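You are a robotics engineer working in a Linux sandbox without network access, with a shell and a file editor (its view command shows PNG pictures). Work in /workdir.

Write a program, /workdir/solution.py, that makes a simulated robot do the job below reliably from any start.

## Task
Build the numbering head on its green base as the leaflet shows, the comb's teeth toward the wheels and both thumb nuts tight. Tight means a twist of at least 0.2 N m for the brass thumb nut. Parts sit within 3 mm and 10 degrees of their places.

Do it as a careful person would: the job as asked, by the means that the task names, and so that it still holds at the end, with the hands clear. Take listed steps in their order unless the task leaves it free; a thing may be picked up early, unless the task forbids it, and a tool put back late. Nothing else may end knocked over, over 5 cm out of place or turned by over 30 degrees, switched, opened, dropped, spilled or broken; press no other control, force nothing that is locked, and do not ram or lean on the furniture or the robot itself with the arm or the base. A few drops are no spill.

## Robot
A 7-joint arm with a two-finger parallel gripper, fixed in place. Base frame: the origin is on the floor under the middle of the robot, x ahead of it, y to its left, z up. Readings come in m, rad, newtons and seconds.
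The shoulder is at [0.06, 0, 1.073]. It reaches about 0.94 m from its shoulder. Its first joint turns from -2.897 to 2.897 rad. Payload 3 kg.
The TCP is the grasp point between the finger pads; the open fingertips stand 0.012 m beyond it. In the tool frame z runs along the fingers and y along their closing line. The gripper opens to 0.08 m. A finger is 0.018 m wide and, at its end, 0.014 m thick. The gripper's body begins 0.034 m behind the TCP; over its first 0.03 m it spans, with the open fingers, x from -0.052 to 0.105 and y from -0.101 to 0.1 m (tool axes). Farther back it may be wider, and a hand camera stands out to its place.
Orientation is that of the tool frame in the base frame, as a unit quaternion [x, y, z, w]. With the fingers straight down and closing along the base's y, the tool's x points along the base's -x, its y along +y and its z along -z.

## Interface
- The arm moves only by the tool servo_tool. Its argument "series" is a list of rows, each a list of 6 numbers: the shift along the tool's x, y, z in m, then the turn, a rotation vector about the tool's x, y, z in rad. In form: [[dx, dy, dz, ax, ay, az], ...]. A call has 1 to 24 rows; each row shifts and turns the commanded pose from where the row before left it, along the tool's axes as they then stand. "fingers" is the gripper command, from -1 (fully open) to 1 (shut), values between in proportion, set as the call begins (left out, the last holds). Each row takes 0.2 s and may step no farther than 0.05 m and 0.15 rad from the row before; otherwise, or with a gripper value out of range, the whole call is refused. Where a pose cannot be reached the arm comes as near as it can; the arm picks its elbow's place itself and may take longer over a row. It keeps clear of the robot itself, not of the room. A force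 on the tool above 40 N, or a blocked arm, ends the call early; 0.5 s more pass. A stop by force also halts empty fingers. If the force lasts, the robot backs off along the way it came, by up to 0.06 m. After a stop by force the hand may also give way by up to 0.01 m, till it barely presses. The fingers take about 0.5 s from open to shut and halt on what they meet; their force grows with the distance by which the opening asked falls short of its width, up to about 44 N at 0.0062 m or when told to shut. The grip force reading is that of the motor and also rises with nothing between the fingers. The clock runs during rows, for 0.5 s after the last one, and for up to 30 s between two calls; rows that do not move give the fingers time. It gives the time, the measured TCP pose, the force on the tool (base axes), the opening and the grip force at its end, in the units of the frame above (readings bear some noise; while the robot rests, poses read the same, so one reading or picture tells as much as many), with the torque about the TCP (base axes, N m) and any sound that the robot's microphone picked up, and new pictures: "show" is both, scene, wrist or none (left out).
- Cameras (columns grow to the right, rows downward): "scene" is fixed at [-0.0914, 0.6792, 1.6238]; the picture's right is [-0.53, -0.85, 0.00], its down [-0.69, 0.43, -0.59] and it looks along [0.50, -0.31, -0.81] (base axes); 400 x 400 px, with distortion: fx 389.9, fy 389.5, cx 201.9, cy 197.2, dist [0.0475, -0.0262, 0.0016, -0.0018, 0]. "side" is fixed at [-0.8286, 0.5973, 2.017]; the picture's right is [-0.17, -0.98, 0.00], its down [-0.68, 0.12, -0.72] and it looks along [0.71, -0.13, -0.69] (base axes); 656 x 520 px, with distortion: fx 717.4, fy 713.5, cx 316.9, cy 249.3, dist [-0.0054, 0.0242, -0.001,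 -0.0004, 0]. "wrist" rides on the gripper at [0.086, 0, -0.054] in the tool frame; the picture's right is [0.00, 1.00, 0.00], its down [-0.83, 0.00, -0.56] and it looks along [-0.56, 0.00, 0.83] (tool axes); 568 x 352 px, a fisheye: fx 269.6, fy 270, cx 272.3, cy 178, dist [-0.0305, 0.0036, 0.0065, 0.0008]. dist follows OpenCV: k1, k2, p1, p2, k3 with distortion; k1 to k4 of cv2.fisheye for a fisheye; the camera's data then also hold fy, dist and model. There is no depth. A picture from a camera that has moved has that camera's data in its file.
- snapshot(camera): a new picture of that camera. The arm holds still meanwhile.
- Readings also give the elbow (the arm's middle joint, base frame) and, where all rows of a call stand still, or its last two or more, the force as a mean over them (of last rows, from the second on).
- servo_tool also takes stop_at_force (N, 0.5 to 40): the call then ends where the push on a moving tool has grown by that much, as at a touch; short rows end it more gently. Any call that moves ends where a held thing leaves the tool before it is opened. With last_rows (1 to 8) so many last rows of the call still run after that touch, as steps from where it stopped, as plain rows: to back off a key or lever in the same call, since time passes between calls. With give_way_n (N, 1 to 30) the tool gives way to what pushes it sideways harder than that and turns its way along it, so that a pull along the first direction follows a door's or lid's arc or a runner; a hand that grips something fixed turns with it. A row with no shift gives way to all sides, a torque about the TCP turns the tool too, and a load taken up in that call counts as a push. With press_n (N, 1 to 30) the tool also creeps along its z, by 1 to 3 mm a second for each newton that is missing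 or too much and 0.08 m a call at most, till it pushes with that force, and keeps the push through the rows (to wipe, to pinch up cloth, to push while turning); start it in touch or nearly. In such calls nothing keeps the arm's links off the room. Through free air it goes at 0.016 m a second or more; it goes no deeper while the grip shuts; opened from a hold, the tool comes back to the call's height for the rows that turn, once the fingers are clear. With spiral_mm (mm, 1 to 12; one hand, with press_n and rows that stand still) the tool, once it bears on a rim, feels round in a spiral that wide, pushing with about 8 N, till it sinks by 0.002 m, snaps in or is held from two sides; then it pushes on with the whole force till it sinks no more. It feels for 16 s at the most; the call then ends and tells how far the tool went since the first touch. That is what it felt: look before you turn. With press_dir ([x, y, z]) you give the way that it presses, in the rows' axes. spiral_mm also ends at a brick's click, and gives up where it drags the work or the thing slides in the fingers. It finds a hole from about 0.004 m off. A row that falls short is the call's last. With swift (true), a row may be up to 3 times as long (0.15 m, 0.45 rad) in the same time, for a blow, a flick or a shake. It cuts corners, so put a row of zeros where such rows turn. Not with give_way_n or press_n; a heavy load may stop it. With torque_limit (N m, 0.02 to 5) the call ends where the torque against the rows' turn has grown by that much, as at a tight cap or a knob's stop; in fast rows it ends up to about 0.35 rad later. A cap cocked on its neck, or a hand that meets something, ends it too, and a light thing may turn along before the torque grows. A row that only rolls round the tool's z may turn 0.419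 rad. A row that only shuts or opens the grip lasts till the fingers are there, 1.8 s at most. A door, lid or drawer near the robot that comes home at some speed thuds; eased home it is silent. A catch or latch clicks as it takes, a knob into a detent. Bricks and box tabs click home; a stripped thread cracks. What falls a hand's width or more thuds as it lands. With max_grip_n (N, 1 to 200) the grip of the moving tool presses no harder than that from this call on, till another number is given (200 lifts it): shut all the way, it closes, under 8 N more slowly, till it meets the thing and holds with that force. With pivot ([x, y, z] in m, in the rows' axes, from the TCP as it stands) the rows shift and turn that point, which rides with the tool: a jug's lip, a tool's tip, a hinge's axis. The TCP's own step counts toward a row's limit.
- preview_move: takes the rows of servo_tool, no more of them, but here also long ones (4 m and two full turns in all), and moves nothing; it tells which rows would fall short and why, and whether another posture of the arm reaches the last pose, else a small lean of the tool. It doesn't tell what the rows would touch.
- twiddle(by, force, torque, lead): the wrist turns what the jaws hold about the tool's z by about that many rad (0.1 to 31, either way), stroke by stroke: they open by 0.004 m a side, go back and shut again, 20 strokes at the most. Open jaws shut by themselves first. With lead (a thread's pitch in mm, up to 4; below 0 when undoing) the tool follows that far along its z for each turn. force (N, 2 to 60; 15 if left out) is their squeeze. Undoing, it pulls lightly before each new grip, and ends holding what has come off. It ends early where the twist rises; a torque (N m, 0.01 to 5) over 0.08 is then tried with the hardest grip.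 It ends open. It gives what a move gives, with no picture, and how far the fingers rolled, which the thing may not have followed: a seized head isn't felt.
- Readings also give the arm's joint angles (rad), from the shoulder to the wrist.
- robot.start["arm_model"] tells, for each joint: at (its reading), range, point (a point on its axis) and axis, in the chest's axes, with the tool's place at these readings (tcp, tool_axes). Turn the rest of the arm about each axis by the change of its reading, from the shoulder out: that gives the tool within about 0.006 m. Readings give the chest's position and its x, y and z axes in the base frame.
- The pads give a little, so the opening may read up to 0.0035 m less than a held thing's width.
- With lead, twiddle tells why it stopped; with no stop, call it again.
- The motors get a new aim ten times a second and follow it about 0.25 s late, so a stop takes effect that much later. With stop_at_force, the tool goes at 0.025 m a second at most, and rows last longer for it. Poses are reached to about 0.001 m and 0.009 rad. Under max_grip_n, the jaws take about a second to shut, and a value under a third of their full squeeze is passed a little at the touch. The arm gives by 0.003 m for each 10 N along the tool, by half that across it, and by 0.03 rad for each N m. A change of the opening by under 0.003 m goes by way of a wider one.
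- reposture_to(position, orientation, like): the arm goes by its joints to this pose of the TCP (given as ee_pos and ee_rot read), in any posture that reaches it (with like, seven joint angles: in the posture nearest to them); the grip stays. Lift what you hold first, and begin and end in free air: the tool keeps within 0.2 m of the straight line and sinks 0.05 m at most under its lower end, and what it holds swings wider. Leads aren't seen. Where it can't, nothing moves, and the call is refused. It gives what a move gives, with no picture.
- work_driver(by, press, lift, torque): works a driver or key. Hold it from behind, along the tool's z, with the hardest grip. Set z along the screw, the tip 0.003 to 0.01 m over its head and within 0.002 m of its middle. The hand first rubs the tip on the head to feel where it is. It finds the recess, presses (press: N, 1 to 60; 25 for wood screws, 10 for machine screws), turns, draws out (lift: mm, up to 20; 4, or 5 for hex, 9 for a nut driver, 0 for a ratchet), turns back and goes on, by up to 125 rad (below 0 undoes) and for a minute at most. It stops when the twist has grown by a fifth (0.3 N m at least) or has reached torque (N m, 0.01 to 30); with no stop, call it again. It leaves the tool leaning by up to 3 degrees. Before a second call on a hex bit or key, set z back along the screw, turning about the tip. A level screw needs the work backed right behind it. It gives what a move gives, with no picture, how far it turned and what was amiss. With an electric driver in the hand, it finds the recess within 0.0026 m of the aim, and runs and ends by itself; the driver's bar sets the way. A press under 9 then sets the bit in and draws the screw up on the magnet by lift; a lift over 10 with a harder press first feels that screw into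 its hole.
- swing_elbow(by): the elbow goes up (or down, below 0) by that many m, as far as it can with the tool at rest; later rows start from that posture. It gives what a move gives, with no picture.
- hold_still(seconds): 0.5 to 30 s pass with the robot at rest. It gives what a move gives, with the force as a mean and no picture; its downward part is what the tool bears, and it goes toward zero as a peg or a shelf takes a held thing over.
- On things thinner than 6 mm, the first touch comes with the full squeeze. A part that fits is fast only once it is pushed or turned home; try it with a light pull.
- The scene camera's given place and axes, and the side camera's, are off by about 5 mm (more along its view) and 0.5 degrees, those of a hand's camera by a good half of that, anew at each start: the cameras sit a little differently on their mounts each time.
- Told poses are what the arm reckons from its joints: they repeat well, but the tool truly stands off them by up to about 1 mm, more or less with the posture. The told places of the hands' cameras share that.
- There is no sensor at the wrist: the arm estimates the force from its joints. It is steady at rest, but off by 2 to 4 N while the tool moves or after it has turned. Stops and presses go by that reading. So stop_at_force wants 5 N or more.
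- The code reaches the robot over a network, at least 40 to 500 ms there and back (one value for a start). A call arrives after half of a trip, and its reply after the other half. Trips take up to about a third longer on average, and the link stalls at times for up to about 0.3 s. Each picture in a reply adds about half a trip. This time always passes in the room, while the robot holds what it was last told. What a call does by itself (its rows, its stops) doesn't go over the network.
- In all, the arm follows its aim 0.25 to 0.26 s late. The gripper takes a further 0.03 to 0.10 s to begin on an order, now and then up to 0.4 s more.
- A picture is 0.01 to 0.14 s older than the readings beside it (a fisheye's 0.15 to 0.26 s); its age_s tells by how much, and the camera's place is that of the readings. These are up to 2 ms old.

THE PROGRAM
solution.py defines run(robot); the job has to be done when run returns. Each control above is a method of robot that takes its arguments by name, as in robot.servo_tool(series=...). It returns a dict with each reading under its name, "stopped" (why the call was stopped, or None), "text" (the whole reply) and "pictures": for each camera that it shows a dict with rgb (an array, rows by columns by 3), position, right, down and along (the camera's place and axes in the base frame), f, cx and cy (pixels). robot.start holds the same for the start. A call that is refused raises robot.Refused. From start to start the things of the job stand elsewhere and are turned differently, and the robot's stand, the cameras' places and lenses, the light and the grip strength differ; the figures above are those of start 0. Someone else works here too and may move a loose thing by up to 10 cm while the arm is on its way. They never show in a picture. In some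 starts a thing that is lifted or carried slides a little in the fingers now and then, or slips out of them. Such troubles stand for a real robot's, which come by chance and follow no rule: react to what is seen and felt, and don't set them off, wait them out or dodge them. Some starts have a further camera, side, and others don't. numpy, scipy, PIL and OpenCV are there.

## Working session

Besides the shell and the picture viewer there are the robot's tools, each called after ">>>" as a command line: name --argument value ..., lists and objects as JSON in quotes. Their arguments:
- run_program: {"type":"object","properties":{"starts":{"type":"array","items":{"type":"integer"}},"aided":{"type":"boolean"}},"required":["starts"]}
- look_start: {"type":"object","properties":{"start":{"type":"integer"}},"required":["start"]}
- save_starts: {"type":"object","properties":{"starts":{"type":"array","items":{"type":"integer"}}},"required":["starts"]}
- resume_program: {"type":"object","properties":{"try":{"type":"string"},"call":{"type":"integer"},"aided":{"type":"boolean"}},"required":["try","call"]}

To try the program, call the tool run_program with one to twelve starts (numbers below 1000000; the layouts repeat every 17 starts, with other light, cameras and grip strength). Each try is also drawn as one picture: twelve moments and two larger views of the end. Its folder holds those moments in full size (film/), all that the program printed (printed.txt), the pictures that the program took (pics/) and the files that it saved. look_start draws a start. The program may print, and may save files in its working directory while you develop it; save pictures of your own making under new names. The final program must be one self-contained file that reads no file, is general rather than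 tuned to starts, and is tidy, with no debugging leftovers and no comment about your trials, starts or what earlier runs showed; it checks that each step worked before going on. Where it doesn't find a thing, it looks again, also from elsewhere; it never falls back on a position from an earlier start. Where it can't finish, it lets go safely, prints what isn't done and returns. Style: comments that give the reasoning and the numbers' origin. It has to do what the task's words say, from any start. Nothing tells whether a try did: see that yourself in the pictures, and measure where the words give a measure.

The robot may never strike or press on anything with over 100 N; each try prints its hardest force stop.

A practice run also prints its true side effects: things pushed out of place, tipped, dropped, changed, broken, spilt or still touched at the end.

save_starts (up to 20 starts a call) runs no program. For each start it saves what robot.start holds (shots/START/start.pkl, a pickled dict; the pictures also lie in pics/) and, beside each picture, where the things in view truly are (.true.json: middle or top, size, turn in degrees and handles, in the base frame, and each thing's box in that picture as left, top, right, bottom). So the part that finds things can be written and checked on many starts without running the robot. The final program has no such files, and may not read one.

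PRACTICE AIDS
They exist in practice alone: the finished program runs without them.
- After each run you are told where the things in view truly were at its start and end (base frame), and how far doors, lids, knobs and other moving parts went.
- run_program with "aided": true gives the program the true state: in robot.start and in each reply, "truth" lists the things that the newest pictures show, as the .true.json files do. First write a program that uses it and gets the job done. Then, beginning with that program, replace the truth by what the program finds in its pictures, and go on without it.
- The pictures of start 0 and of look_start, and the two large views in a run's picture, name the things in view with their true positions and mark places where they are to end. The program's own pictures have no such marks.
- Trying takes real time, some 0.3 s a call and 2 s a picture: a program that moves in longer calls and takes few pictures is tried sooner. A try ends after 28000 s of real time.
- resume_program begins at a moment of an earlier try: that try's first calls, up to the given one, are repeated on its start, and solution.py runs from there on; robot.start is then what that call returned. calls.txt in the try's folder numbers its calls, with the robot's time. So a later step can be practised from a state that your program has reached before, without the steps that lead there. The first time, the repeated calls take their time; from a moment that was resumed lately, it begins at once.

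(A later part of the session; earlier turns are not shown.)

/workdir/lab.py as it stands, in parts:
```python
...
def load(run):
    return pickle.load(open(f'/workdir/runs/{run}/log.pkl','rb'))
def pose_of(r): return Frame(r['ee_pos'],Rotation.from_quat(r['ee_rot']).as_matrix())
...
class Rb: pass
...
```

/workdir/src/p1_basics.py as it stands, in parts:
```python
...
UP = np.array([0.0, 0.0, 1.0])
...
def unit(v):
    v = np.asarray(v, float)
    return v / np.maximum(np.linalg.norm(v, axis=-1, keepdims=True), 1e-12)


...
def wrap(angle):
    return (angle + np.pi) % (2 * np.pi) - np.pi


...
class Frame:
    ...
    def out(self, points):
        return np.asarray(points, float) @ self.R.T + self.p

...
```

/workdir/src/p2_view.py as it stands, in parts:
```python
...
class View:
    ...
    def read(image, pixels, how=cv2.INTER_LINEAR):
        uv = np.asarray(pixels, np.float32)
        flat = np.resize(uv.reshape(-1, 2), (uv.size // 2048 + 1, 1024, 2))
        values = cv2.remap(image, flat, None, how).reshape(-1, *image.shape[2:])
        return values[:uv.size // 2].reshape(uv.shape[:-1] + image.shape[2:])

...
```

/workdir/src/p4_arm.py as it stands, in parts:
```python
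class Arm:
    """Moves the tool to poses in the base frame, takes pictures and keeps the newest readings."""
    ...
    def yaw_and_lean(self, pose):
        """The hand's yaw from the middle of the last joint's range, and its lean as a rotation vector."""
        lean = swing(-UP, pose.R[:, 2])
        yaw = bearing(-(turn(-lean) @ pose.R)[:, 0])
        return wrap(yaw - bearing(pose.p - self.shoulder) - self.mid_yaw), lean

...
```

>>> run_program --starts '[170,186,180,185]' --aided true

```text
start 170: the program ran to its end; ended at 766 s after 295 calls; force stops 0; side effects: none; picture: runs/026_start170/film.png
truly, at the start (base frame, m): black ratchet middle [0.469, 0.184, 0.763], turned -34.0 degrees; steel number wheel middle [0.115, 0.501, 0.765], turned -22.0 degrees; black ratchet middle [0.522, 0.148, 0.763], turned -21.0 degrees; steel number wheel middle [0.18, 0.475, 0.765], turned 50.0 degrees; black ratchet middle [0.575, 0.111, 0.763], turned -8.0 degrees; steel number wheel middle [0.245, 0.449, 0.765], turned 122.0 degrees; black ratchet middle [0.505, 0.236, 0.763], turned 5.0 degrees; steel number wheel middle [0.141, 0.566, 0.765], turned -166.0 degrees; black ratchet middle [0.558, 0.2, 0.763], turned 18.0 degrees; steel number wheel middle [0.271, 0.514, 0.765], turned -94.0 degrees; brass letter wheel middle [0.206, 0.54, 0.765], turned -22.0 degrees; blue pawl comb middle [0.425, 0.75, 0.775], turned 95.0 degrees; brass sleeve middle [0.361, 0.338, 0.775], turned 53.0 degrees; red top plate middle [0.619, 0.317, 0.759], turned -53.0 degrees; brass thumb nut middle [0.478, 0.072, 0.747], turned -31.0 degrees; brass thumb nut middle [0.698, 0.245, 0.747], turned -7.0 degrees
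truly, at the end (base frame, m): black ratchet middle [0.437, 0.395, 0.772], turned -55.0 degrees; steel number wheel middle [0.436, 0.394, 0.802], turned -34.0 degrees; black ratchet middle [0.436, 0.394, 0.784], turned 50.0 degrees; steel number wheel middle [0.436, 0.394, 0.79], turned 20.0 degrees; black ratchet middle [0.436, 0.394, 0.808], turned 49.0 degrees; steel number wheel middle [0.436, 0.394, 0.778], turned 91.0 degrees; black ratchet middle [0.436, 0.394, 0.796], turned -28.0 degrees; steel number wheel middle [0.436, 0.394, 0.826], turned 164.0 degrees; black ratchet middle [0.436, 0.394, 0.82], turned 85.0 degrees; steel number wheel middle [0.436, 0.394, 0.814], turned -124.0 degrees; brass letter wheel middle [0.436, 0.394, 0.833], turned -21.0 degrees; blue pawl comb middle [0.41, 0.42, 0.805], turned -45.0 degrees; brass sleeve middle [0.467, 0.363, 0.805], turned -21.0 degrees; red top plate middle [0.436, 0.394, 0.843], turned -44.0 degrees; brass thumb nut middle [0.467, 0.364, 0.853], turned 141.0 degrees; brass thumb nut middle [0.406, 0.424, 0.853], turned 50.0 degrees
The numbering head is built and both thumb nuts are tight.

start 186: the program ran to its end; ended at 731 s after 300 calls; force stops 0; side effects: none; picture: runs/026_start186/film.png
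truly, at the start (base frame, m): black ratchet middle [0.5, 0.148, 0.763], turned -36.0 degrees; steel number wheel middle [0.13, 0.519, 0.765], turned -36.0 degrees; black ratchet middle [0.552, 0.11, 0.763], turned -23.0 degrees; steel number wheel middle [0.186, 0.479, 0.765], turned 36.0 degrees; black ratchet middle [0.603, 0.072, 0.763], turned -10.0 degrees; steel number wheel middle [0.243, 0.438, 0.765], turned 108.0 degrees; black ratchet middle [0.538, 0.2, 0.763], turned 3.0 degrees; steel number wheel middle [0.17, 0.576, 0.765], turned -180.0 degrees; black ratchet middle [0.59, 0.162, 0.763], turned 16.0 degrees; steel number wheel middle [0.284, 0.495, 0.765], turned -108.0 degrees; brass letter wheel middle [0.227, 0.535, 0.765], turned -36.0 degrees; blue pawl comb middle [0.293, 0.733, 0.775], turned 159.0 degrees; brass sleeve middle [0.281, 0.622, 0.775], turned -99.0 degrees; red top plate middle [0.638, 0.297, 0.759], turned -37.0 degrees; brass thumb nut middle [0.367, 0.276, 0.747], turned -60.0 degrees; brass thumb nut middle [0.521, 0.023, 0.747], turned 29.0 degrees
truly, at the end (base frame, m): black ratchet middle [0.437, 0.394, 0.772], turned -56.0 degrees; steel number wheel middle [0.437, 0.394, 0.802], turned -34.0 degrees; black ratchet middle [0.437, 0.395, 0.784], turned 48.0 degrees; steel number wheel middle [0.437, 0.394, 0.79], turned 21.0 degrees; black ratchet middle [0.437, 0.394, 0.808], turned 49.0 degrees; steel number wheel middle [0.436, 0.394, 0.778], turned 93.0 degrees; black ratchet middle [0.437, 0.395, 0.796], turned -20.0 degrees; steel number wheel middle [0.437, 0.394, 0.826], turned 120.0 degrees; black ratchet middle [0.437, 0.395, 0.82], turned 84.0 degrees; steel number wheel middle [0.437, 0.394, 0.814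], turned -123.0 degrees; brass letter wheel middle [0.437, 0.394, 0.833], turned -34.0 degrees; blue pawl comb middle [0.411, 0.421, 0.805], turned -45.0 degrees; brass sleeve middle [0.468, 0.364, 0.805], turned 158.0 degrees; red top plate middle [0.437, 0.395, 0.843], turned 135.0 degrees; brass thumb nut middle [0.467, 0.364, 0.853], turned 81.0 degrees; brass thumb nut middle [0.407, 0.425, 0.853], turned -146.0 degrees
The numbering head is built and both thumb nuts are tight.

start 180: the program ran to its end; ended at 580 s after 295 calls; force stops 0; side effects: none; picture: runs/026_start180/film.png
truly, at the start (base frame, m): black ratchet middle [0.296, 0.221, 0.763], turned -45.0 degrees; steel number wheel middle [0.061, 0.582, 0.765], turned -74.0 degrees; black ratchet middle [0.34, 0.175, 0.763], turned -32.0 degrees; steel number wheel middle [0.08, 0.515, 0.765], turned -2.0 degrees; black ratchet middle [0.385, 0.129, 0.763], turned -19.0 degrees; steel number wheel middle [0.1, 0.448, 0.765], turned 70.0 degrees; black ratchet middle [0.341, 0.266, 0.763], turned -6.0 degrees; steel number wheel middle [0.128, 0.602, 0.765], turned 142.0 degrees; black ratchet middle [0.386, 0.22, 0.763], turned 7.0 degrees; steel number wheel middle [0.167, 0.467, 0.765], turned -146.0 degrees; brass letter wheel middle [0.148, 0.535, 0.765], turned -74.0 degrees; blue pawl comb middle [0.391, 0.67, 0.775], turned -137.0 degrees; brass sleeve middle [0.338, 0.523, 0.775], turned -47.0 degrees; red top plate middle [0.546, 0.324, 0.759], turned -69.0 degrees; brass thumb nut middle [0.611, 0.155, 0.747], turned -98.0 degrees; brass thumb nut middle [0.546, 0.141, 0.747], turned 80.0 degrees
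truly, at the end (base frame, m): black ratchet middle [0.366, 0.394, 0.772], turned -17.0 degrees; steel number wheel middle [0.366, 0.394, 0.814], turned -69.0 degrees; black ratchet middle [0.366, 0.395, 0.784], turned 19.0 degrees; steel number wheel middle [0.366, 0.394, 0.802], turned 3.0 degrees; black ratchet middle [0.366, 0.395, 0.796], turned 49.0 degrees; steel number wheel middle [0.366, 0.394, 0.778], turned 71.0 degrees; black ratchet middle [0.366, 0.394, 0.808], turned 22.0 degrees; steel number wheel middle [0.366, 0.394, 0.826], turned 127.0 degrees; black ratchet middle [0.366, 0.394, 0.82], turned 55.0 degrees; steel number wheel middle [0.366, 0.394, 0.79], turned -145.0 degrees; brass letter wheel middle [0.366, 0.394, 0.833], turned -72.0 degrees; blue pawl comb middle [0.34, 0.42, 0.805], turned -45.0 degrees; brass sleeve middle [0.397, 0.364, 0.805], turned 12.0 degrees; red top plate middle [0.367, 0.395, 0.843], turned -45.0 degrees; brass thumb nut middle [0.611, 0.155, 0.747], turned -98.0 degrees; brass thumb nut middle [0.397, 0.364, 0.856], turned 17.0 degrees
comb: it slipped out of the fingers
thumb nut: the arm didn't get to its goal
thumb nut: the arm didn't get to its goal
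thumb nut: the arm didn't get to its goal
thumb nut: the arm didn't get to its goal
thumb nut: the arm didn't get to its goal
thumb nut: the arm didn't get to its goal
thumb nut: the arm didn't get to its goal
thumb nut: the arm didn't get to its goal
Stopped: the thumb nut can't be fitted. Not fitted: thumb nut, thumb nut.

start 185: the program ran to its end; ended at 779 s after 320 calls; force stops 0; side effects: none; picture: runs/026_start185/film.png
truly, at the start (base frame, m): black ratchet middle [0.499, 0.358, 0.763], turned -73.0 degrees; steel number wheel middle [0.136, 0.727, 0.765], turned -48.0 degrees; black ratchet middle [0.517, 0.297, 0.763], turned -60.0 degrees; steel number wheel middle [0.183, 0.675, 0.765], turned 24.0 degrees; black ratchet middle [0.536, 0.236, 0.763], turned -47.0 degrees; steel number wheel middle [0.23, 0.623, 0.765], turned 96.0 degrees; black ratchet middle [0.56, 0.377, 0.763], turned -34.0 degrees; steel number wheel middle [0.189, 0.774, 0.765], turned 168.0 degrees; black ratchet middle [0.579, 0.315, 0.763], turned -21.0 degrees; steel number wheel middle [0.282, 0.669, 0.765], turned -120.0 degrees; brass letter wheel middle [0.235, 0.722, 0.765], turned -48.0 degrees; blue pawl comb middle [0.168, 0.53, 0.775], turned -9.0 degrees; brass sleeve middle [0.34, 0.84, 0.775], turned -153.0 degrees; red top plate middle [0.648, 0.434, 0.759], turned -51.0 degrees; brass thumb nut middle [0.826, 0.26, 0.747], turned -76.0 degrees; brass thumb nut middle [0.721, 0.33, 0.747], turned -121.0 degrees
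truly, at the end (base frame, m): black ratchet middle [0.436, 0.535, 0.796], turned -17.0 degrees; steel number wheel middle [0.437, 0.535, 0.814], turned -64.0 degrees; black ratchet middle [0.437, 0.535, 0.784], turned -17.0 degrees; steel number wheel middle [0.436, 0.534, 0.79], turned 23.0 degrees; black ratchet middle [0.437, 0.535, 0.772], turned 12.0 degrees; steel number wheel middle [0.437, 0.535, 0.778], turned 95.0 degrees; black ratchet middle [0.436, 0.535, 0.82], turned 20.0 degrees; steel number wheel middle [0.437, 0.534, 0.826], turned -178.0 degrees; black ratchet middle [0.437, 0.535, 0.808], turned 18.0 degrees; steel number wheel middle [0.436, 0.535, 0.802], turned -121.0 degrees; brass letter wheel middle [0.437, 0.535, 0.834], turned -49.0 degrees; blue pawl comb middle [0.411, 0.561, 0.805], turned -46.0 degrees; brass sleeve middle [0.467, 0.504, 0.805], turned -125.0 degrees; red top plate middle [0.437, 0.535, 0.843], turned 135.0 degrees; brass thumb nut middle [0.407, 0.565, 0.853], turned 109.0 degrees; brass thumb nut middle [0.467, 0.504, 0.853], turned 17.0 degrees
The numbering head is built and both thumb nuts are tight.
```

```bash
cd /workdir; sed -n '/STEP 13/,$p' runs/026_start180/dev.txt | cut -c1-260 | head -70; echo; sed -n '/STEP 14/,$p' runs/026_start170/dev.txt | cut -c1-200
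```

```text
STEP 13 comb call 162
 hover comb sup 0.80 [ 0.1  -0.35  0.17] err [-0.  -0.1 -0. ] tilt 0 dyaw 1
  teeth margin 0.48
 pick comb yaw 0.44 pitch 0.29 roll 0.00 spare 14 open 0.04 pinch [-2.61 -0.   12.61] call 164
   short stopped in row 16: the held thing left the tool; the commanded pose is now the measured one [ 28.62 -19.86  16.01 -44.09 -28.1  213.41] [1.2, 1.4, -0.8] [-0.073, 0.264, 1.07, 2.372, -0.721, 0.487, -2.135]
TROUBLE comb it slipped out of the fingers call 168 None
   NEW blue pawl comb [304. 503. 750.] yaw -85.0 tilt 90 call 171
  base sup 0.82 [-0.45 -0.3   0.05] -0.2
 seat sup 0.06 [ 0.07  0.13 -0.68] False err [ 36.2 -82.   53.3] tilt 90 dyaw 41 t 299.2
 seat sup 0.08 [-0.01  0.05 14.78] False err [ 36.1 -82.   68.7] tilt 90 dyaw 41 t 299.2
  base sup 0.77 [0.12 0.19 0.02] 0.1
 seat sup 0.13 [0.09 0.09 0.52] False err [ 36.1 -81.9  54.5] tilt 90 dyaw 44 t 306.6
 seat sup 0.13 [ 0.01 -0.05  2.74] False err [ 36.1 -82.   56.7] tilt 90 dyaw 45 t 306.6
  base sup 0.80 [ 0.2  -0.08 -0.1 ] -0.0
 seat sup 0.12 [0.1  0.1  0.38] False err [ 35.9 -81.9  54.3] tilt 90 dyaw 42 t 310.0
 seat sup 0.16 [-0.1  -0.1  47.53] True err [ 35.8 -82.  101.5] tilt 90 dyaw 43 t 310.0
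  base sup 0.76 [-0.41 -0.24  0.12] -0.2
  spots [0.59 0.09]
  inspect comb [124. -28. -27.] sup 0.63 True tilt 90 err [-0.8  0.5 -0.2] tilt 90 dyaw 0 call 188
 hover comb sup 0.83 [ 0.27  0.05 -2.33] err [-0.5  0.5 -2.8] tilt 90 dyaw 0
  teeth margin 0.45
 pick comb yaw 1.26 pitch 0.79 roll -0.04 spare 262 open 0.0398 pinch [-0.21  0.   12.72] call 190
 hand sup 0.69 [3.28 0.14 2.68] [0.09 0.79 0.01] err [-1.  -0.4 -0.1] tilt 1 dyaw -0 op 0.0196
  base sup 0.76 [-0.07  0.49  0.19] 0.3
 hand sup 0.72 [ 0.45 -0.01 -0.31] [ 0.06 -0.15 -0.01] err [ 0.1 -0.4  0.1] tilt 2 dyaw -1 op 0.0196
  base sup 0.40 [0.4  0.46 0.03] 0.1
  base sup 0.83 [ 0.71 -0.25 -0.07] -0.2
 hand sup 0.72 [ 0.52  0.   -0.31] [ 0.05  0.04 -0.01] err [0.  0.  0.1] tilt 2 dyaw -0 op 0.0196
  base sup 0.37 [-0.39  0.58  0.04] 0.3
  base sup 0.76 [ 0.23 -0.49  0.01] -0.2
 hand sup 0.71 [ 0.56  0.02 -0.31] [0.09 0.04 0.01] err [ 0.5 -0.3  0.9] tilt 2 dyaw -0 op 0.0196
  base sup 0.42 [-0.83  1.1   0.06] 0.5
 thread True depth 65.9 drop 18 F [0.2, 0.3, -0.4] yaw 2.16
  base sup 0.77 [ 0.16 -0.59  0.16] 0.0
 seat sup 0.67 [ 0.21 -0.05  1.47] True err [-0.2 -0.5  0.4] tilt 0 dyaw -1 t 409.5
STEP 14 top plate call 222
 hover top plate sup 0.81 [-0.68  0.29  0.54] err [-0.2  0.6 -0.4] tilt 0 dyaw -0
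 pick top plate yaw 0.56 pitch 0.00 roll 0.00 spare 198 open 0.0517 pinch [0. 0. 6.] call 224
 hand sup 0.77 [ 0.08  0.26 -0.34] [-0.02 -0.03 -0.04] err [-0.6 -0.2 -0.4] tilt 0 dyaw 0 op 0.0319
  base sup 0.87 [0.03 0.38 0.14] -0.1
 thread True depth 8.6 drop 6 F [1.4, -0.4, -3.4] yaw 0.66
  base sup 0.87 [-0.04 -0.35  0.16] -0.2
 seat sup 0.71 [0.19 0.01 1.22] True err [-0.8 -0.4  0.2] tilt 0 dyaw 180 t 430.0
STEP 15 thumb nut call 234
 hover thumb nut sup 0.54 [-0.34  0.84  0.45] err [-0.1  0.4 -0.7] tilt 0
 pick thumb nut yaw -0.81 pitch 0.00 roll 0.00 spare 272 open 0.0459 pinch [0. 0. 8.] call 236
 hand sup 0.72 [ 1.05  0.18 -1.37] [ 0.01 -0.93  0.  ] err [0.9 0.6 0.3] tilt 0 op 0.0245
  base sup 0.66 [-0.67  0.23  0.51] -0.0
   short stopped in row 3: the force on the tool changed by as much as was asked; the commanded pose now lies on the row's line, as far along as the tool got [-0.29 -0.1  -8.03 -0.4  -2.92  1.31] [-0.8, 1.5, -1.7] [-1.368, -0.333, 2.238, 2.409, 0.497, 0.567, -
 thread False depth 0.0 drop 0 F [-0.8, 1.5, -1.7] yaw 2.31
   short stopped in row 4: the force on the tool changed by as much as was asked; the commanded pose now lies on the row's line, as far along as the tool got [-0.09  0.03  8.    0.    0.    0.  ] [0.0, 0.4, 0.7] [-0.965, -0.909, 1.787, 2.309, 1.155, 1.016, 0.3
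  turned, sank 0.6 caught True rose 0.0 [0.0, 0.4, 0.7]
  base sup 0.67 [ 0.8 -1.4  0.7] 0.4
 seat sup 0.44 [-0.29 -0.58  6.58] True err [-0.   0.7 -0.4] tilt 0 t 464.2
 twiddle None 19.373 7 [(0.856, 17.0)] t 534.0
  base sup 0.75 [-0.4   1.05  0.66] 0.0
 seat sup 0.54 [0.16 0.42 4.25] True err [-0.   0.6  0.2] tilt 0 t 536.8
   short None [   -0.98     0.31     0.35    -3.58     8.09 -2171.28] [-2.5, -9.5, 3.9] [-0.876, -1.552, 1.527, 2.288, 1.524, 1.585, 2.077]
   short None [    1.04     0.48    -0.35     3.95     6.22 -2174.02] [-2.6, -10.6, 4.4] [-0.888, -1.719, 1.475, 2.295, 1.623, 1.733, 2.07]
TROUBLE thumb nut the arm didn't get to its goal call 259 None
  base sup 0.70 [-0.25  0.17  0.56] -0.0
 seat sup 0.64 [0.21 0.5  4.32] True err [0.1 0.4 0.3] tilt 0 t 543.1
   short None [    1.57    -0.28    -0.95     5.25     8.27 -2164.56] [-2.6, -10.6, 3.0] [-0.909, -1.717, 1.401, 2.285, 1.578, 1.787, 2.07]
   short None [    2.13     0.64    -0.55     5.25     8.27 -2164.56] [-1.8, -9.8, 3.6] [-0.909, -1.717, 1.401, 2.286, 1.576, 1.787, 2.068]
TROUBLE thumb nut the arm didn't get to its goal call 264 None
  base sup 0.62 [0.03 0.09 0.13] -0.0
 seat sup 0.64 [0.35 0.39 4.44] True err [0.1 0.2 0.4] tilt 0 t 548.3
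   short None [    4.01     0.26    -0.3      6.74     1.5  -2146.99] [-2.6, -10.5, 4.2] [-0.939, -1.723, 1.326, 2.269, 1.538, 1.854, 2.073]
   short None [    4.63    -0.34    -0.3      6.74     1.5  -2146.99] [-1.8, -10.6, 4.0] [-0.942, -1.721, 1.326, 2.269, 1.538, 1.852, 2.072]
TROUBLE thumb nut the arm didn't get to its goal call 269 None

STEP 14 top plate call 178
 hover top plate sup 0.77 [-0.52 -0.02  0.32] err [-0.6 -1.2 -0.5] tilt 0 dyaw -1
 pick top plate yaw 0.91 pitch 0.00 roll -0.08 spare 156 open 0.0517 pinch [-0. -0.  6.] call 180
 hand sup 0.79 [ 0.2   0.23 -0.16] [-0.03 -0.11 -0.03] err [ 0.1 -0.2  0.3] tilt 0 dyaw 0 op 0.032
  base sup 0.85 [-0.26 -0.2   0.06] -0.2
 thread True depth 8.2 drop 6 F [-0.4, -0.6, -2.3] yaw 0.76
  base sup 0.86 [ 0.26 -0.17  0.15] 0.0
 seat sup 0.69 [-0.08  0.15  1.04] True err [-0.1 -0.6  0.3] tilt 0 dyaw -180 t 325.8
STEP 15 thumb nut call 190
 hover thumb nut sup 0.50 [0.29 0.83 0.42] err [-0.6 -0.2 -0.4] tilt 0
 pick thumb nut yaw -0.70 pitch 0.00 roll 0.00 spare 351 open 0.046 pinch [0. 0. 8.] call 192
 hand sup 0.84 [ 1.5   0.21 -1.21] [ 0.   -0.35  0.  ] err [1.  0.1 1. ] tilt 0 op 0.026
  base sup 0.68 [-0.26  0.88  0.57] 0.5
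   short stopped in row 3: the force on the tool changed by as much as was asked; the commanded pose now lies on the row's line, as far along as the tool got [-0.22  0.46 -6.37 -2.85  3.04 -2.04] [-1.
 thread False depth -0.3 drop 2 F [-1.0, -0.9, 0.0] yaw 2.42
   short stopped in row 3: the force on the tool changed by as much as was asked; the commanded pose now lies on the row's line, as far along as the tool got [-0.07 -0.02  8.   -0.01  0.    2.26] [3.9
  turned, sank 1.2 caught True rose 0.0 [3.9, -1.2, 0.1]
  base sup 0.60 [ 1.   -0.81  0.35] -0.3
 seat sup 0.54 [-0.34 -0.51  6.92] True err [-0.4 -0.1  0.2] tilt 0 t 359.3
 twiddle None 18.675 7 [(0.856, -63.0)] t 429.4
  base sup 0.64 [-0.07  0.18  0.39] -0.1
 seat sup 0.61 [0.09 0.49 4.62] True err [-0.1  0.7  0.9] tilt 0 t 431.9
 twiddle the twist at the wrist rose to the torque asked for 14.94 7 [(0.853, 150.0)] t 502.3
  base sup 0.76 [-0.17 -0.41  0.23] -0.1
 seat sup 0.43 [-0.4  -0.42  1.49] True err [-0.2 -0.1  0.7] tilt 0 t 504.9
   twist 0.16 0.0262 25.8 3.7 [(0.853, 150.0)]
   twist 0.11 0.026 24.9 3.3 [(0.853, 150.0)]
   twist 0.06 0.0255 22.4 2.8 [(0.853, 150.0)]
   twist 0.02 0.0245 22.5 3.2 [(0.853, 150.0)]
   twist 0.19 0.0245 22.1 3.8 [(0.853, 147.0)]
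   twist 0.36 0.0245 22.4 5.7 [(0.853, 141.0)]
   twist 0.11 0.026 23.3 3.8 [(0.853, 141.0)]
   twist 0.19 0.0262 23.5 2.4 [(0.853, 141.0)]
   twist 0.2 0.0262 23.9 6.5 [(0.853, 141.0)]
   twist -0.04 0.026 22.9 3.3 [(0.853, 141.0)]
   twist -0.06 0.025 22.6 2.9 [(0.853, 141.0)]
   twist 0.22 0.0245 20.8 4.3 [(0.853, 141.0)]
  base sup 0.70 [0.18 0.26 0.12] -0.0
 seat sup 0.49 [ 0.39 -0.5   0.45] True err [ 0.3 -0.2 -0.3] tilt 0 t 539.2
STEP 16 thumb nut call 242
 hover thumb nut sup 0.57 [-0.78  0.4   0.53] err [-0.7 -0.5 -0.1] tilt 0
 pick thumb nut yaw -0.63 pitch 0.00 roll 0.00 spare 99 open 0.0455 pinch [0. 0. 8.] call 244
 hand sup 0.85 [ 0.93  0.15 -0.57] [-0.   -0.43  0.  ] err [1.8 0.8 0.9] tilt 0 op 0.0257
  base sup 0.60 [-0.7   1.09  0.32] 0.1
   short stopped in row 3: the force on the tool changed by as much as was asked; the commanded pose now lies on the row's line, as far along as the tool got [-0.    0.49 -7.33  2.67 -3.68  3.89] [0.4
 thread False depth -1.3 drop 2 F [0.4, -1.8, 0.9] yaw 2.26
   short stopped in row 3: the force on the tool changed by as much as was asked; the commanded pose now lies on the row's line, as far along as the tool got [-0.05  0.02  8.   -0.01  0.    1.98] [3.8
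  turned, sank 1.4 caught True rose 0.0 [3.8, 0.7, -0.6]
  base sup 0.53 [-0.43 -0.79 -0.02] 0.3
 seat sup 0.54 [-0.27  0.2   6.53] True err [ 0.2  0.1 -0.2] tilt 0 t 571.3
 twiddle None 18.675 7 [(0.856, -29.0)] t 644.7
  base sup 0.74 [0.15 0.13 0.34] 0.2
 seat sup 0.51 [-0.04  0.55  3.82] True err [0.1 0.3 0.1] tilt 0 t 647.2
 twiddle the twist at the wrist rose to the torque asked for 17.191 8 [(0.853, 58.0)] t 728.1
  base sup 0.73 [0.78 0.   0.46] -0.2
 seat sup 0.57 [ 0.28 -0.64  1.33] True err [-0.1 -0.3  0.6] tilt 0 t 730.6
   twist 0.33 0.0255 26.4 4.4 [(0.853, 54.0)]
   twist 0.16 0.026 24.6 3.0 [(0.853, 54.0)]
   twist 0.19 0.0262 25.5 3.0 [(0.853, 54.0)]
   twist 0.14 0.0262 24.8 3.8 [(0.853, 54.0)]
   twist 0.05 0.026 23.5 5.0 [(0.853, 54.0)]
   twist -0.03 0.025 23.5 2.7 [(0.853, 54.0)]
   twist 0.51 0.025 24.8 3.4 [(0.853, 50.0)]
   twist 0.21 0.0257 24.4 2.3 [(0.853, 50.0)]
   twist 0.34 0.0262 25.7 4.9 [(0.853, 50.0)]
   twist 0.3 0.0262 25.7 2.2 [(0.853, 50.0)]
   twist 0.13 0.026 25.2 2.8 [(0.853, 50.0)]
   twist 0.06 0.0255 23.1 3.8 [(0.853, 50.0)]
  base sup 0.59 [-0.41  0.26  0.36] 0.2
 seat sup 0.51 [ 0.27 -0.32  1.7 ] True err [-0.1 -0.5  0.9] tilt 0 t 763.8
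END t 766.4 cpu 26
```

```bash
cd /workdir && cat > j1.py <<'EOF'
exec(open('lab.py').read())
def elbow_angle(r):
    sh=np.array([0.06,0,1.073]); P=pose_of(r); w=P.out([0,0,-0.21]); ax=unit(w-sh); e=np.array(r['elbow'])-sh; e-=ax*(e@ax); up=unit(UP-ax*ax[2])
    return np.arctan2(np.cross(up,e)@ax,up@e)
if __name__=='__main__':
    run=sys.argv[1]; log,notes=load(run); print(np.array(log[0][2]['arm_model']['range']).T)
    rb=Rb(); rb.start=log[0][2]; arm=Arm(rb)
    for i in range(int(sys.argv[2]),min(int(sys.argv[3]),len(log))):
        n,k,r=log[i]
        if 'ee_pos' in r and (len(k.get('series',[1]*9))>3):
            y,l=arm.yaw_and_lean(pose_of(r)); print(i,n[:5],len(k.get('series',[])),np.array(r['joint angles']),'yaw %.2f lean %.2f elbow %.2f'%(y,np.linalg.norm(l),elbow_angle(r)),(r['stopped'] or '')[:20])
EOF
python3 j1.py 026_start180 150 262; python3 - <<'EOF'
import sys; sys.argv=['x']; __name__='x'
exec(open('/workdir/j1.py').read())
for run in sorted(glob.glob('/workdir/runs/026*'))+sorted(glob.glob('/workdir/runs/01[57]*')):
    log,_=load(run.split('/')[-1]); e=np.array([elbow_angle(r) for _,_,r in log if 'ee_pos' in r]); print(run[-12:],np.array([e[k*len(e)//10:(k+1)*len(e)//10][np.argmax(abs(e[k*len(e)//10:(k+1)*len(e)//10]))] for k in range(10)]))
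EOF
```

```text
[[-2.86 -1.73 -2.86  0.1  -2.86 -0.58 -3.65]
 [ 2.86  1.73  2.86  3.04  2.86  3.12  2.08]]
151 servo 6 [ 0.58  0.55  0.51  2.05 -0.43  0.65  0.32] yaw -0.82 lean 0.00 elbow 0.30 
153 servo 12 [ 0.62  0.63  0.45  2.03 -0.48  0.59  0.36] yaw -0.82 lean 0.00 elbow 0.32 
156 servo 13 [-0.    0.1   0.82  2.4  -0.12  0.68 -1.18] yaw 0.48 lean 0.00 elbow 0.08 
159 servo 18 [ 0.12  0.39  0.65  2.39 -0.5   0.5  -0.92] yaw 0.48 lean 0.00 elbow 0.27 
161 servo 6 [ 0.01  0.23  0.79  2.4  -0.3   0.59 -1.05] yaw 0.48 lean 0.00 elbow 0.19 
163 servo 11 [ 0.9   1.1   0.5   1.01 -0.74  1.32 -0.88] yaw 0.44 lean 0.29 elbow 0.51 
165 servo 10 [ 0.91  1.15  0.48  1.   -0.75  1.27 -0.88] yaw 0.44 lean 0.29 elbow 0.52 
168 servo 20 [-0.07  0.26  1.07  2.37 -0.72  0.49 -2.13] yaw 1.90 lean 0.26 elbow 0.28 stopped in row 16: t
170 servo 5 [-0.21  0.17  1.22  2.38 -0.54  0.52 -2.27] yaw 1.90 lean 0.26 elbow 0.19 
172 servo 24 [ 0.09  0.11  0.92  2.31 -0.09  0.86  0.29] yaw -1.02 lean 0.10 elbow 0.09 
175 servo 11 [ 0.04  0.1   0.96  2.33 -0.19  0.84 -0.54] yaw -0.09 lean 0.10 elbow 0.09 
177 servo 12 [-0.18  0.09  0.69  2.1  -0.15  1.31 -0.19] yaw -0.48 lean 0.35 elbow 0.07 
179 servo 9 [0.08 0.07 0.89 2.13 0.02 1.31 0.2 ] yaw -1.00 lean 0.35 elbow 0.05 
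181 servo 9 [ 0.52  0.52  0.99  1.76 -0.2   1.36  0.8 ] yaw -1.44 lean 0.35 elbow 0.44 
183 servo 11 [ 0.43  0.51  0.68  2.15 -0.28  0.67  1.35] yaw -2.00 lean 0.15 elbow 0.33 
185 servo 20 [ 0.27  0.62  0.9   2.09 -0.77  0.92 -0.26] yaw 0.02 lean 0.15 elbow 0.53 
187 servo 20 [ 0.    0.8   1.11  2.18 -1.2   0.78 -2.02] yaw 2.02 lean 0.15 elbow 0.78 
189 servo 14 [ 0.54  0.73  0.81  2.2  -1.75  1.16 -0.64] yaw 1.27 lean 0.79 elbow 0.58 
191 servo 11 [ 0.58  0.81  0.76  2.17 -1.85  1.15 -0.55] yaw 1.26 lean 0.79 elbow 0.62 
194 servo 22 [ 0.07  0.99  1.17  1.61 -0.5   1.84 -2.5 ] yaw 2.15 lean 0.78 elbow 0.86 
196 servo 5 [ 0.08  0.99  1.17  1.6  -0.49  1.87 -2.51] yaw 2.16 lean 0.80 elbow 0.86 
198 servo 24 [-0.1   0.36  0.79  2.05 -0.22  1.2  -0.41] yaw -0.21 lean 0.34 elbow 0.26 
199 servo 12 [-0.1   0.15  0.65  2.09 -0.04  1.12  0.28] yaw -1.04 lean 0.20 elbow 0.09 
201 servo 12 [ 0.1   0.12  0.85  2.14 -0.17  1.11 -0.24] yaw -0.41 lean 0.20 elbow 0.10 
203 servo 8 [ 0.56  0.5   0.9   1.77 -0.37  1.28  0.3 ] yaw -0.84 lean 0.20 elbow 0.40 
205 servo 24 [ 0.04  1.07  1.27  1.58 -0.55  1.94 -2.43] yaw 2.15 lean 0.80 elbow 0.97 
208 servo 24 [-1.39  0.24  1.81  2.48 -0.49  0.95 -0.62] yaw 0.24 lean 0.22 elbow 0.25 
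209 servo 5 [-1.59  0.41  2.03  2.44 -0.57  1.11 -0.48] yaw 0.16 lean 0.20 elbow 0.39 
211 servo 12 [-1.36  0.3   2.42  2.52 -0.06  1.    0.85] yaw -1.60 lean 0.20 elbow 0.20 
213 servo 9 [-0.92 -0.15  2.4   2.12  0.35  1.01  1.  ] yaw -2.05 lean 0.20 elbow -0.12 
215 servo 24 [-1.47 -0.51  2.43  1.79  0.42  1.64 -2.31] yaw 1.19 lean 0.66 elbow -0.33 
216 servo 10 [-1.69 -0.67  2.51  1.6   0.37  1.82 -3.22] yaw 2.15 lean 0.80 elbow -0.36 
219 servo 15 [-1.71 -0.78  2.56  1.63  0.41  1.68 -3.26] yaw 2.16 lean 0.80 elbow -0.40 
221 servo 6 [-1.69 -0.69  2.52  1.62  0.38  1.78 -3.25] yaw 2.16 lean 0.80 elbow -0.37 
223 servo 24 [-1.66 -0.89  2.23  1.99  1.01  0.81 -1.98] yaw 0.57 lean 0.01 elbow -0.75 
225 servo 9 [-1.7  -0.92  2.29  1.98  1.05  0.76 -2.  ] yaw 0.56 lean 0.00 elbow -0.75 
228 servo 11 [-1.04 -0.5   1.99  2.35  0.74  0.71 -1.96] yaw 0.66 lean 0.00 elbow -0.50 
233 servo 5 [-1.   -0.48  1.95  2.36  0.72  0.71 -1.94] yaw 0.66 lean 0.01 elbow -0.49 
235 servo 20 [-1.7  -0.94  2.07  2.24  1.27  0.84 -0.78] yaw -0.81 lean 0.00 elbow -0.89 
237 servo 9 [-1.75 -0.99  2.13  2.21  1.33  0.81 -0.81] yaw -0.81 lean 0.00 elbow -0.91 
240 servo 24 [-1.28 -0.33  2.07  2.42  0.5   0.63 -3.  ] yaw 1.86 lean 0.00 elbow -0.32 
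241 servo 7 [-1.34 -0.3   2.19  2.4   0.43  0.62 -3.42] yaw 2.32 lean 0.01 elbow -0.27 
245 servo 24 [-0.99 -0.81  1.83  2.31  1.06  0.93 -0.45] yaw -1.04 lean 0.01 elbow -0.82 
246 servo 6 [-0.96 -0.91  1.79  2.31  1.16  1.02  0.34] yaw -1.88 lean 0.01 elbow -0.93 
247 servo 5 [-0.96 -0.91  1.79  2.31  1.16  1.02  0.34] yaw -1.88 lean 0.01 elbow -0.93 stopped in row 4: th
250 servo 4 [-0.92 -0.89  1.72  2.31  1.1   1.05  0.36] yaw -1.88 lean 0.01 elbow -0.91 
252 servo 19 [-1.05 -0.48  1.9   2.37  0.71  0.74 -1.68] yaw 0.40 lean 0.00 elbow -0.49 
253 servo 5 [-1.13 -0.52  2.    2.36  0.78  0.7  -1.73] yaw 0.40 lean 0.00 elbow -0.52 
254 twidd 0 [-0.95 -0.91  1.8   2.32  1.16  0.98  1.74] yaw 3.01 lean 0.01 elbow -0.92 
256 servo 4 [-0.91 -0.89  1.73  2.32  1.11  1.02  1.76] yaw 3.01 lean 0.01 elbow -0.91 
258 servo 21 [-0.88 -1.55  1.53  2.29  1.52  1.58  2.08] yaw 2.57 lean 0.01 elbow -1.56 
259 servo 19 [-0.89 -1.72  1.48  2.29  1.62  1.73  2.07] yaw 2.58 lean 0.01 elbow -1.72 
261 servo 5 [-0.89 -1.6   1.44  2.29  1.51  1.68  2.06] yaw 2.58 lean 0.01 elbow -1.61 
026_start170 [0.26 0.29 0.32 0.37 0.41 0.74 0.65 0.17 0.43 0.22]
026_start180 [ 0.14  0.19  0.27  0.35  0.41  0.52  0.98 -0.91 -1.74 -1.87]
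026_start185 [0.27 0.19 0.19 0.29 1.02 0.82 0.82 0.19 0.39 0.35]
026_start186 [-0.23 -0.3  -0.31 -0.32 -0.29 -0.32 -0.23  0.06 -0.25  0.07]
015_start102 [-0.15 -0.21 -0.19 -0.27 -0.28 -0.28 -0.2   0.26 -0.11 -0.11]
015_start103 [-0.2  -0.07  0.18  0.81  0.38 -0.27 -1.54  0.36 -1.51 -0.29]
015_start104 [-0.26 -0.21 -0.22 -0.09 -0.22 -0.24 -0.24 -0.24 -0.14 -0.19]
015_start106 [ 0.4   0.33  0.36  0.41  0.43  0.43 -1.55 -1.15 -1.46 -1.38]
017_start107 [ 0.18  0.09  0.21  0.18  0.17  0.18  0.2   0.31  0.3  -0.71]
017_start111 [-0.2  -0.23  0.17  0.21  0.31  0.28  0.28  0.42  0.28  0.37]
017_start115 [ 0.19  0.14  0.14  0.13  0.17  0.16  0.16  0.18  0.14 -0.17]
017_start116 [-0.32  0.4   0.3   0.23  0.24  0.25  0.36  0.27  0.3   0.3 ]
017_start118 [-0.2  -0.34 -0.18  0.13 -0.16 -0.14 -0.22 -0.15 -0.23 -0.24]
017_start119 [0.12 0.09 0.04 0.11 0.42 0.23 0.38 0.17 0.2  0.22]
017_start123 [0.49 0.57 0.5  0.44 0.33 0.39 0.46 0.73 0.78 0.33]
017_start129 [ 0.08  0.04  0.24  0.24  0.32  0.33  0.37  0.15  0.35 -0.79]
```

```bash
cd /workdir && python3 - <<'EOF'
import sys; sys.argv=['x']; __name__='x'
exec(open('/workdir/j1.py').read())
np.set_printoptions(precision=1)
for run in sorted(glob.glob('/workdir/runs/026*'))+sorted(glob.glob('/workdir/runs/018*')):
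    log,notes=load(run.split('/')[-1]); rb=Rb(); rb.start=log[0][2]; arm=Arm(rb)
    R=[[r for _,_,r in log[:n[0]+1] if 'ee_pos' in r][-1] for n in notes if n[1]=='state']
    q=np.array([r['joint angles'] for r in R]); print(run[-12:],'\n q3',q[:,2],'\n q5',q[:,4],'\n el',np.array([elbow_angle(r) for r in R]))
    A=[r for _,_,r in log if 'ee_pos' in r]; q=np.array([r['joint angles'] for r in A]); off=wrap(np.array([arm.yaw_and_lean(pose_of(r))[0] for r in A])+q[:,6]+arm.mid_yaw)
    print(' min',q.min(0),'max',q.max(0),'offset',off.min().round(2),off.max().round(2))
print(arm.mid_yaw)
EOF
grep -h "TROUBLE\|END\|sound" runs/026*/dev.txt | grep -v "get to" | cut -c1-150
```

```text
026_start170 
 q3 [0.7 0.2 0.4 0.5 0.5 0.3 0.5 0.6 0.5 0.6 0.6 0.6 0.3 0.5 0.9 0.5] 
 q5 [-0.4 -0.1 -0.2 -0.2 -0.2 -0.1 -0.3 -0.3 -0.3 -0.3 -0.3 -0.3 -0.2 -0.2 -0.5 -0.2] 
 el [0.2 0.1 0.1 0.2 0.2 0.1 0.2 0.2 0.2 0.2 0.2 0.2 0.1 0.3 0.3 0.1]
 min [-0.5 -0.4 -0.   0.9 -1.1  0.2 -2.6] max [0.9 1.3 1.1 2.6 0.1 1.6 1.8] offset -0.05 0.61
026_start180 
 q3 [0.3 0.3 0.3 0.3 0.4 0.5 0.5 0.6 0.6 0.7 0.6 0.7 0.8 2.5 2. ] 
 q5 [-0.2 -0.1 -0.1 -0.1 -0.1 -0.2 -0.2 -0.2 -0.2 -0.2 -0.2 -0.2 -0.3  0.4  0.7] 
 el [ 0.1  0.   0.1  0.1  0.1  0.1  0.1  0.1  0.1  0.1  0.1  0.1  0.2 -0.4 -0.5]
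 min [-1.7 -1.7 -0.1  1.  -1.8 -0.  -3.5] max [1.2 1.1 2.6 2.9 1.6 2.3 2.1] offset -0.93 1.49
026_start185 
 q3 [0.4 0.2 0.2 0.2 0.2 0.1 0.2 0.2 0.3 0.2 0.4 0.3 1.2 0.8 0.9 0.3] 
 q5 [-0.4 -0.1 -0.1 -0.2 -0.1 -0.1 -0.2 -0.1 -0.2 -0.1 -0.2 -0.2 -0.5 -0.7 -0.7 -0.2] 
 el [0.3 0.1 0.1 0.1 0.1 0.1 0.1 0.1 0.2 0.1 0.2 0.2 1.  0.6 0.6 0.2]
 min [-0.4 -0.3 -0.5  0.9 -1.   0.  -2.6] max [1.4 1.3 1.2 2.5 0.4 1.7 2.1] offset -0.25 0.64
026_start186 
 q3 [-0.  -0.5 -0.3 -0.3 -0.3 -0.5 -0.3 -0.3 -0.3 -0.3 -0.3 -0.3 -0.7  0.1  0.1  0.2] 
 q5 [-0.1  0.2  0.1  0.1  0.1  0.2  0.1  0.1  0.1  0.1  0.1  0.1  0.2 -0.  -0.  -0.1] 
 el [ 0.  -0.2 -0.1 -0.1 -0.1 -0.2 -0.1 -0.1 -0.1 -0.1 -0.1 -0.1 -0.2  0.   0.   0.1]
 min [ 0.2 -0.1 -0.8  1.1 -0.4  0.1 -3.1] max [1.6 1.1 0.6 2.7 0.7 1.6 2.1] offset -0.47 0.26
018_start136 
 q3 [0.4 0.1 0.1 0.7 1.3] 
 q5 [-0.3 -0.1 -0.   1.1 -0.4] 
 el [0.1 0.  0.  0.1 1.3]
 min [-0.9 -0.6 -0.2  0.9 -2.4  0.2 -2.6] max [1.1 1.5 1.5 2.7 1.2 1.7 2. ] offset -1.26 1.79
018_start142 
 q3 [ 0.3  0.1 -0.  -0.1 -0.1  0.3  0.2] 
 q5 [-0.3 -0.   0.   0.1  0.   0.7  0.1] 
 el [ 0.1  0.  -0.  -0.1 -0.   0.1  0.1]
 min [ 0.1 -0.2 -0.9  1.  -0.6  0.2 -3. ] max [1.6 1.1 0.7 2.7 2.8 1.6 2.1] offset -2.79 0.43
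018_start146 
 q3 [-0.2 -0.2 -0.2 -0.5] 
 q5 [-0.1  0.1  0.   0.3] 
 el [-0.  -0.  -0.  -0.1]
 min [ 0.6 -0.3 -0.8  1.7 -0.8 -0.  -2.7] max [1.5 0.6 0.3 3.  0.5 1.6 1.5] offset -0.37 0.57
018_start151 
 q3 [ 0.4  0.1  0.1 -0. ] 
 q5 [-0.4 -0.  -0.1  0. ] 
 el [ 0.2  0.   0.1 -0. ]
 min [ 0.2 -0.1 -0.2  0.9 -0.9 -0.5 -2.5] max [1.2 1.3 1.3 2.3 0.3 1.7 1.5] offset -0.24 0.59
0.7854000000000001
END t 766.4 cpu 26
TROUBLE comb it slipped out of the fingers call 168 None
END t 579.5 cpu 31
END t 778.8 cpu 26
END t 730.9 cpu 26
```

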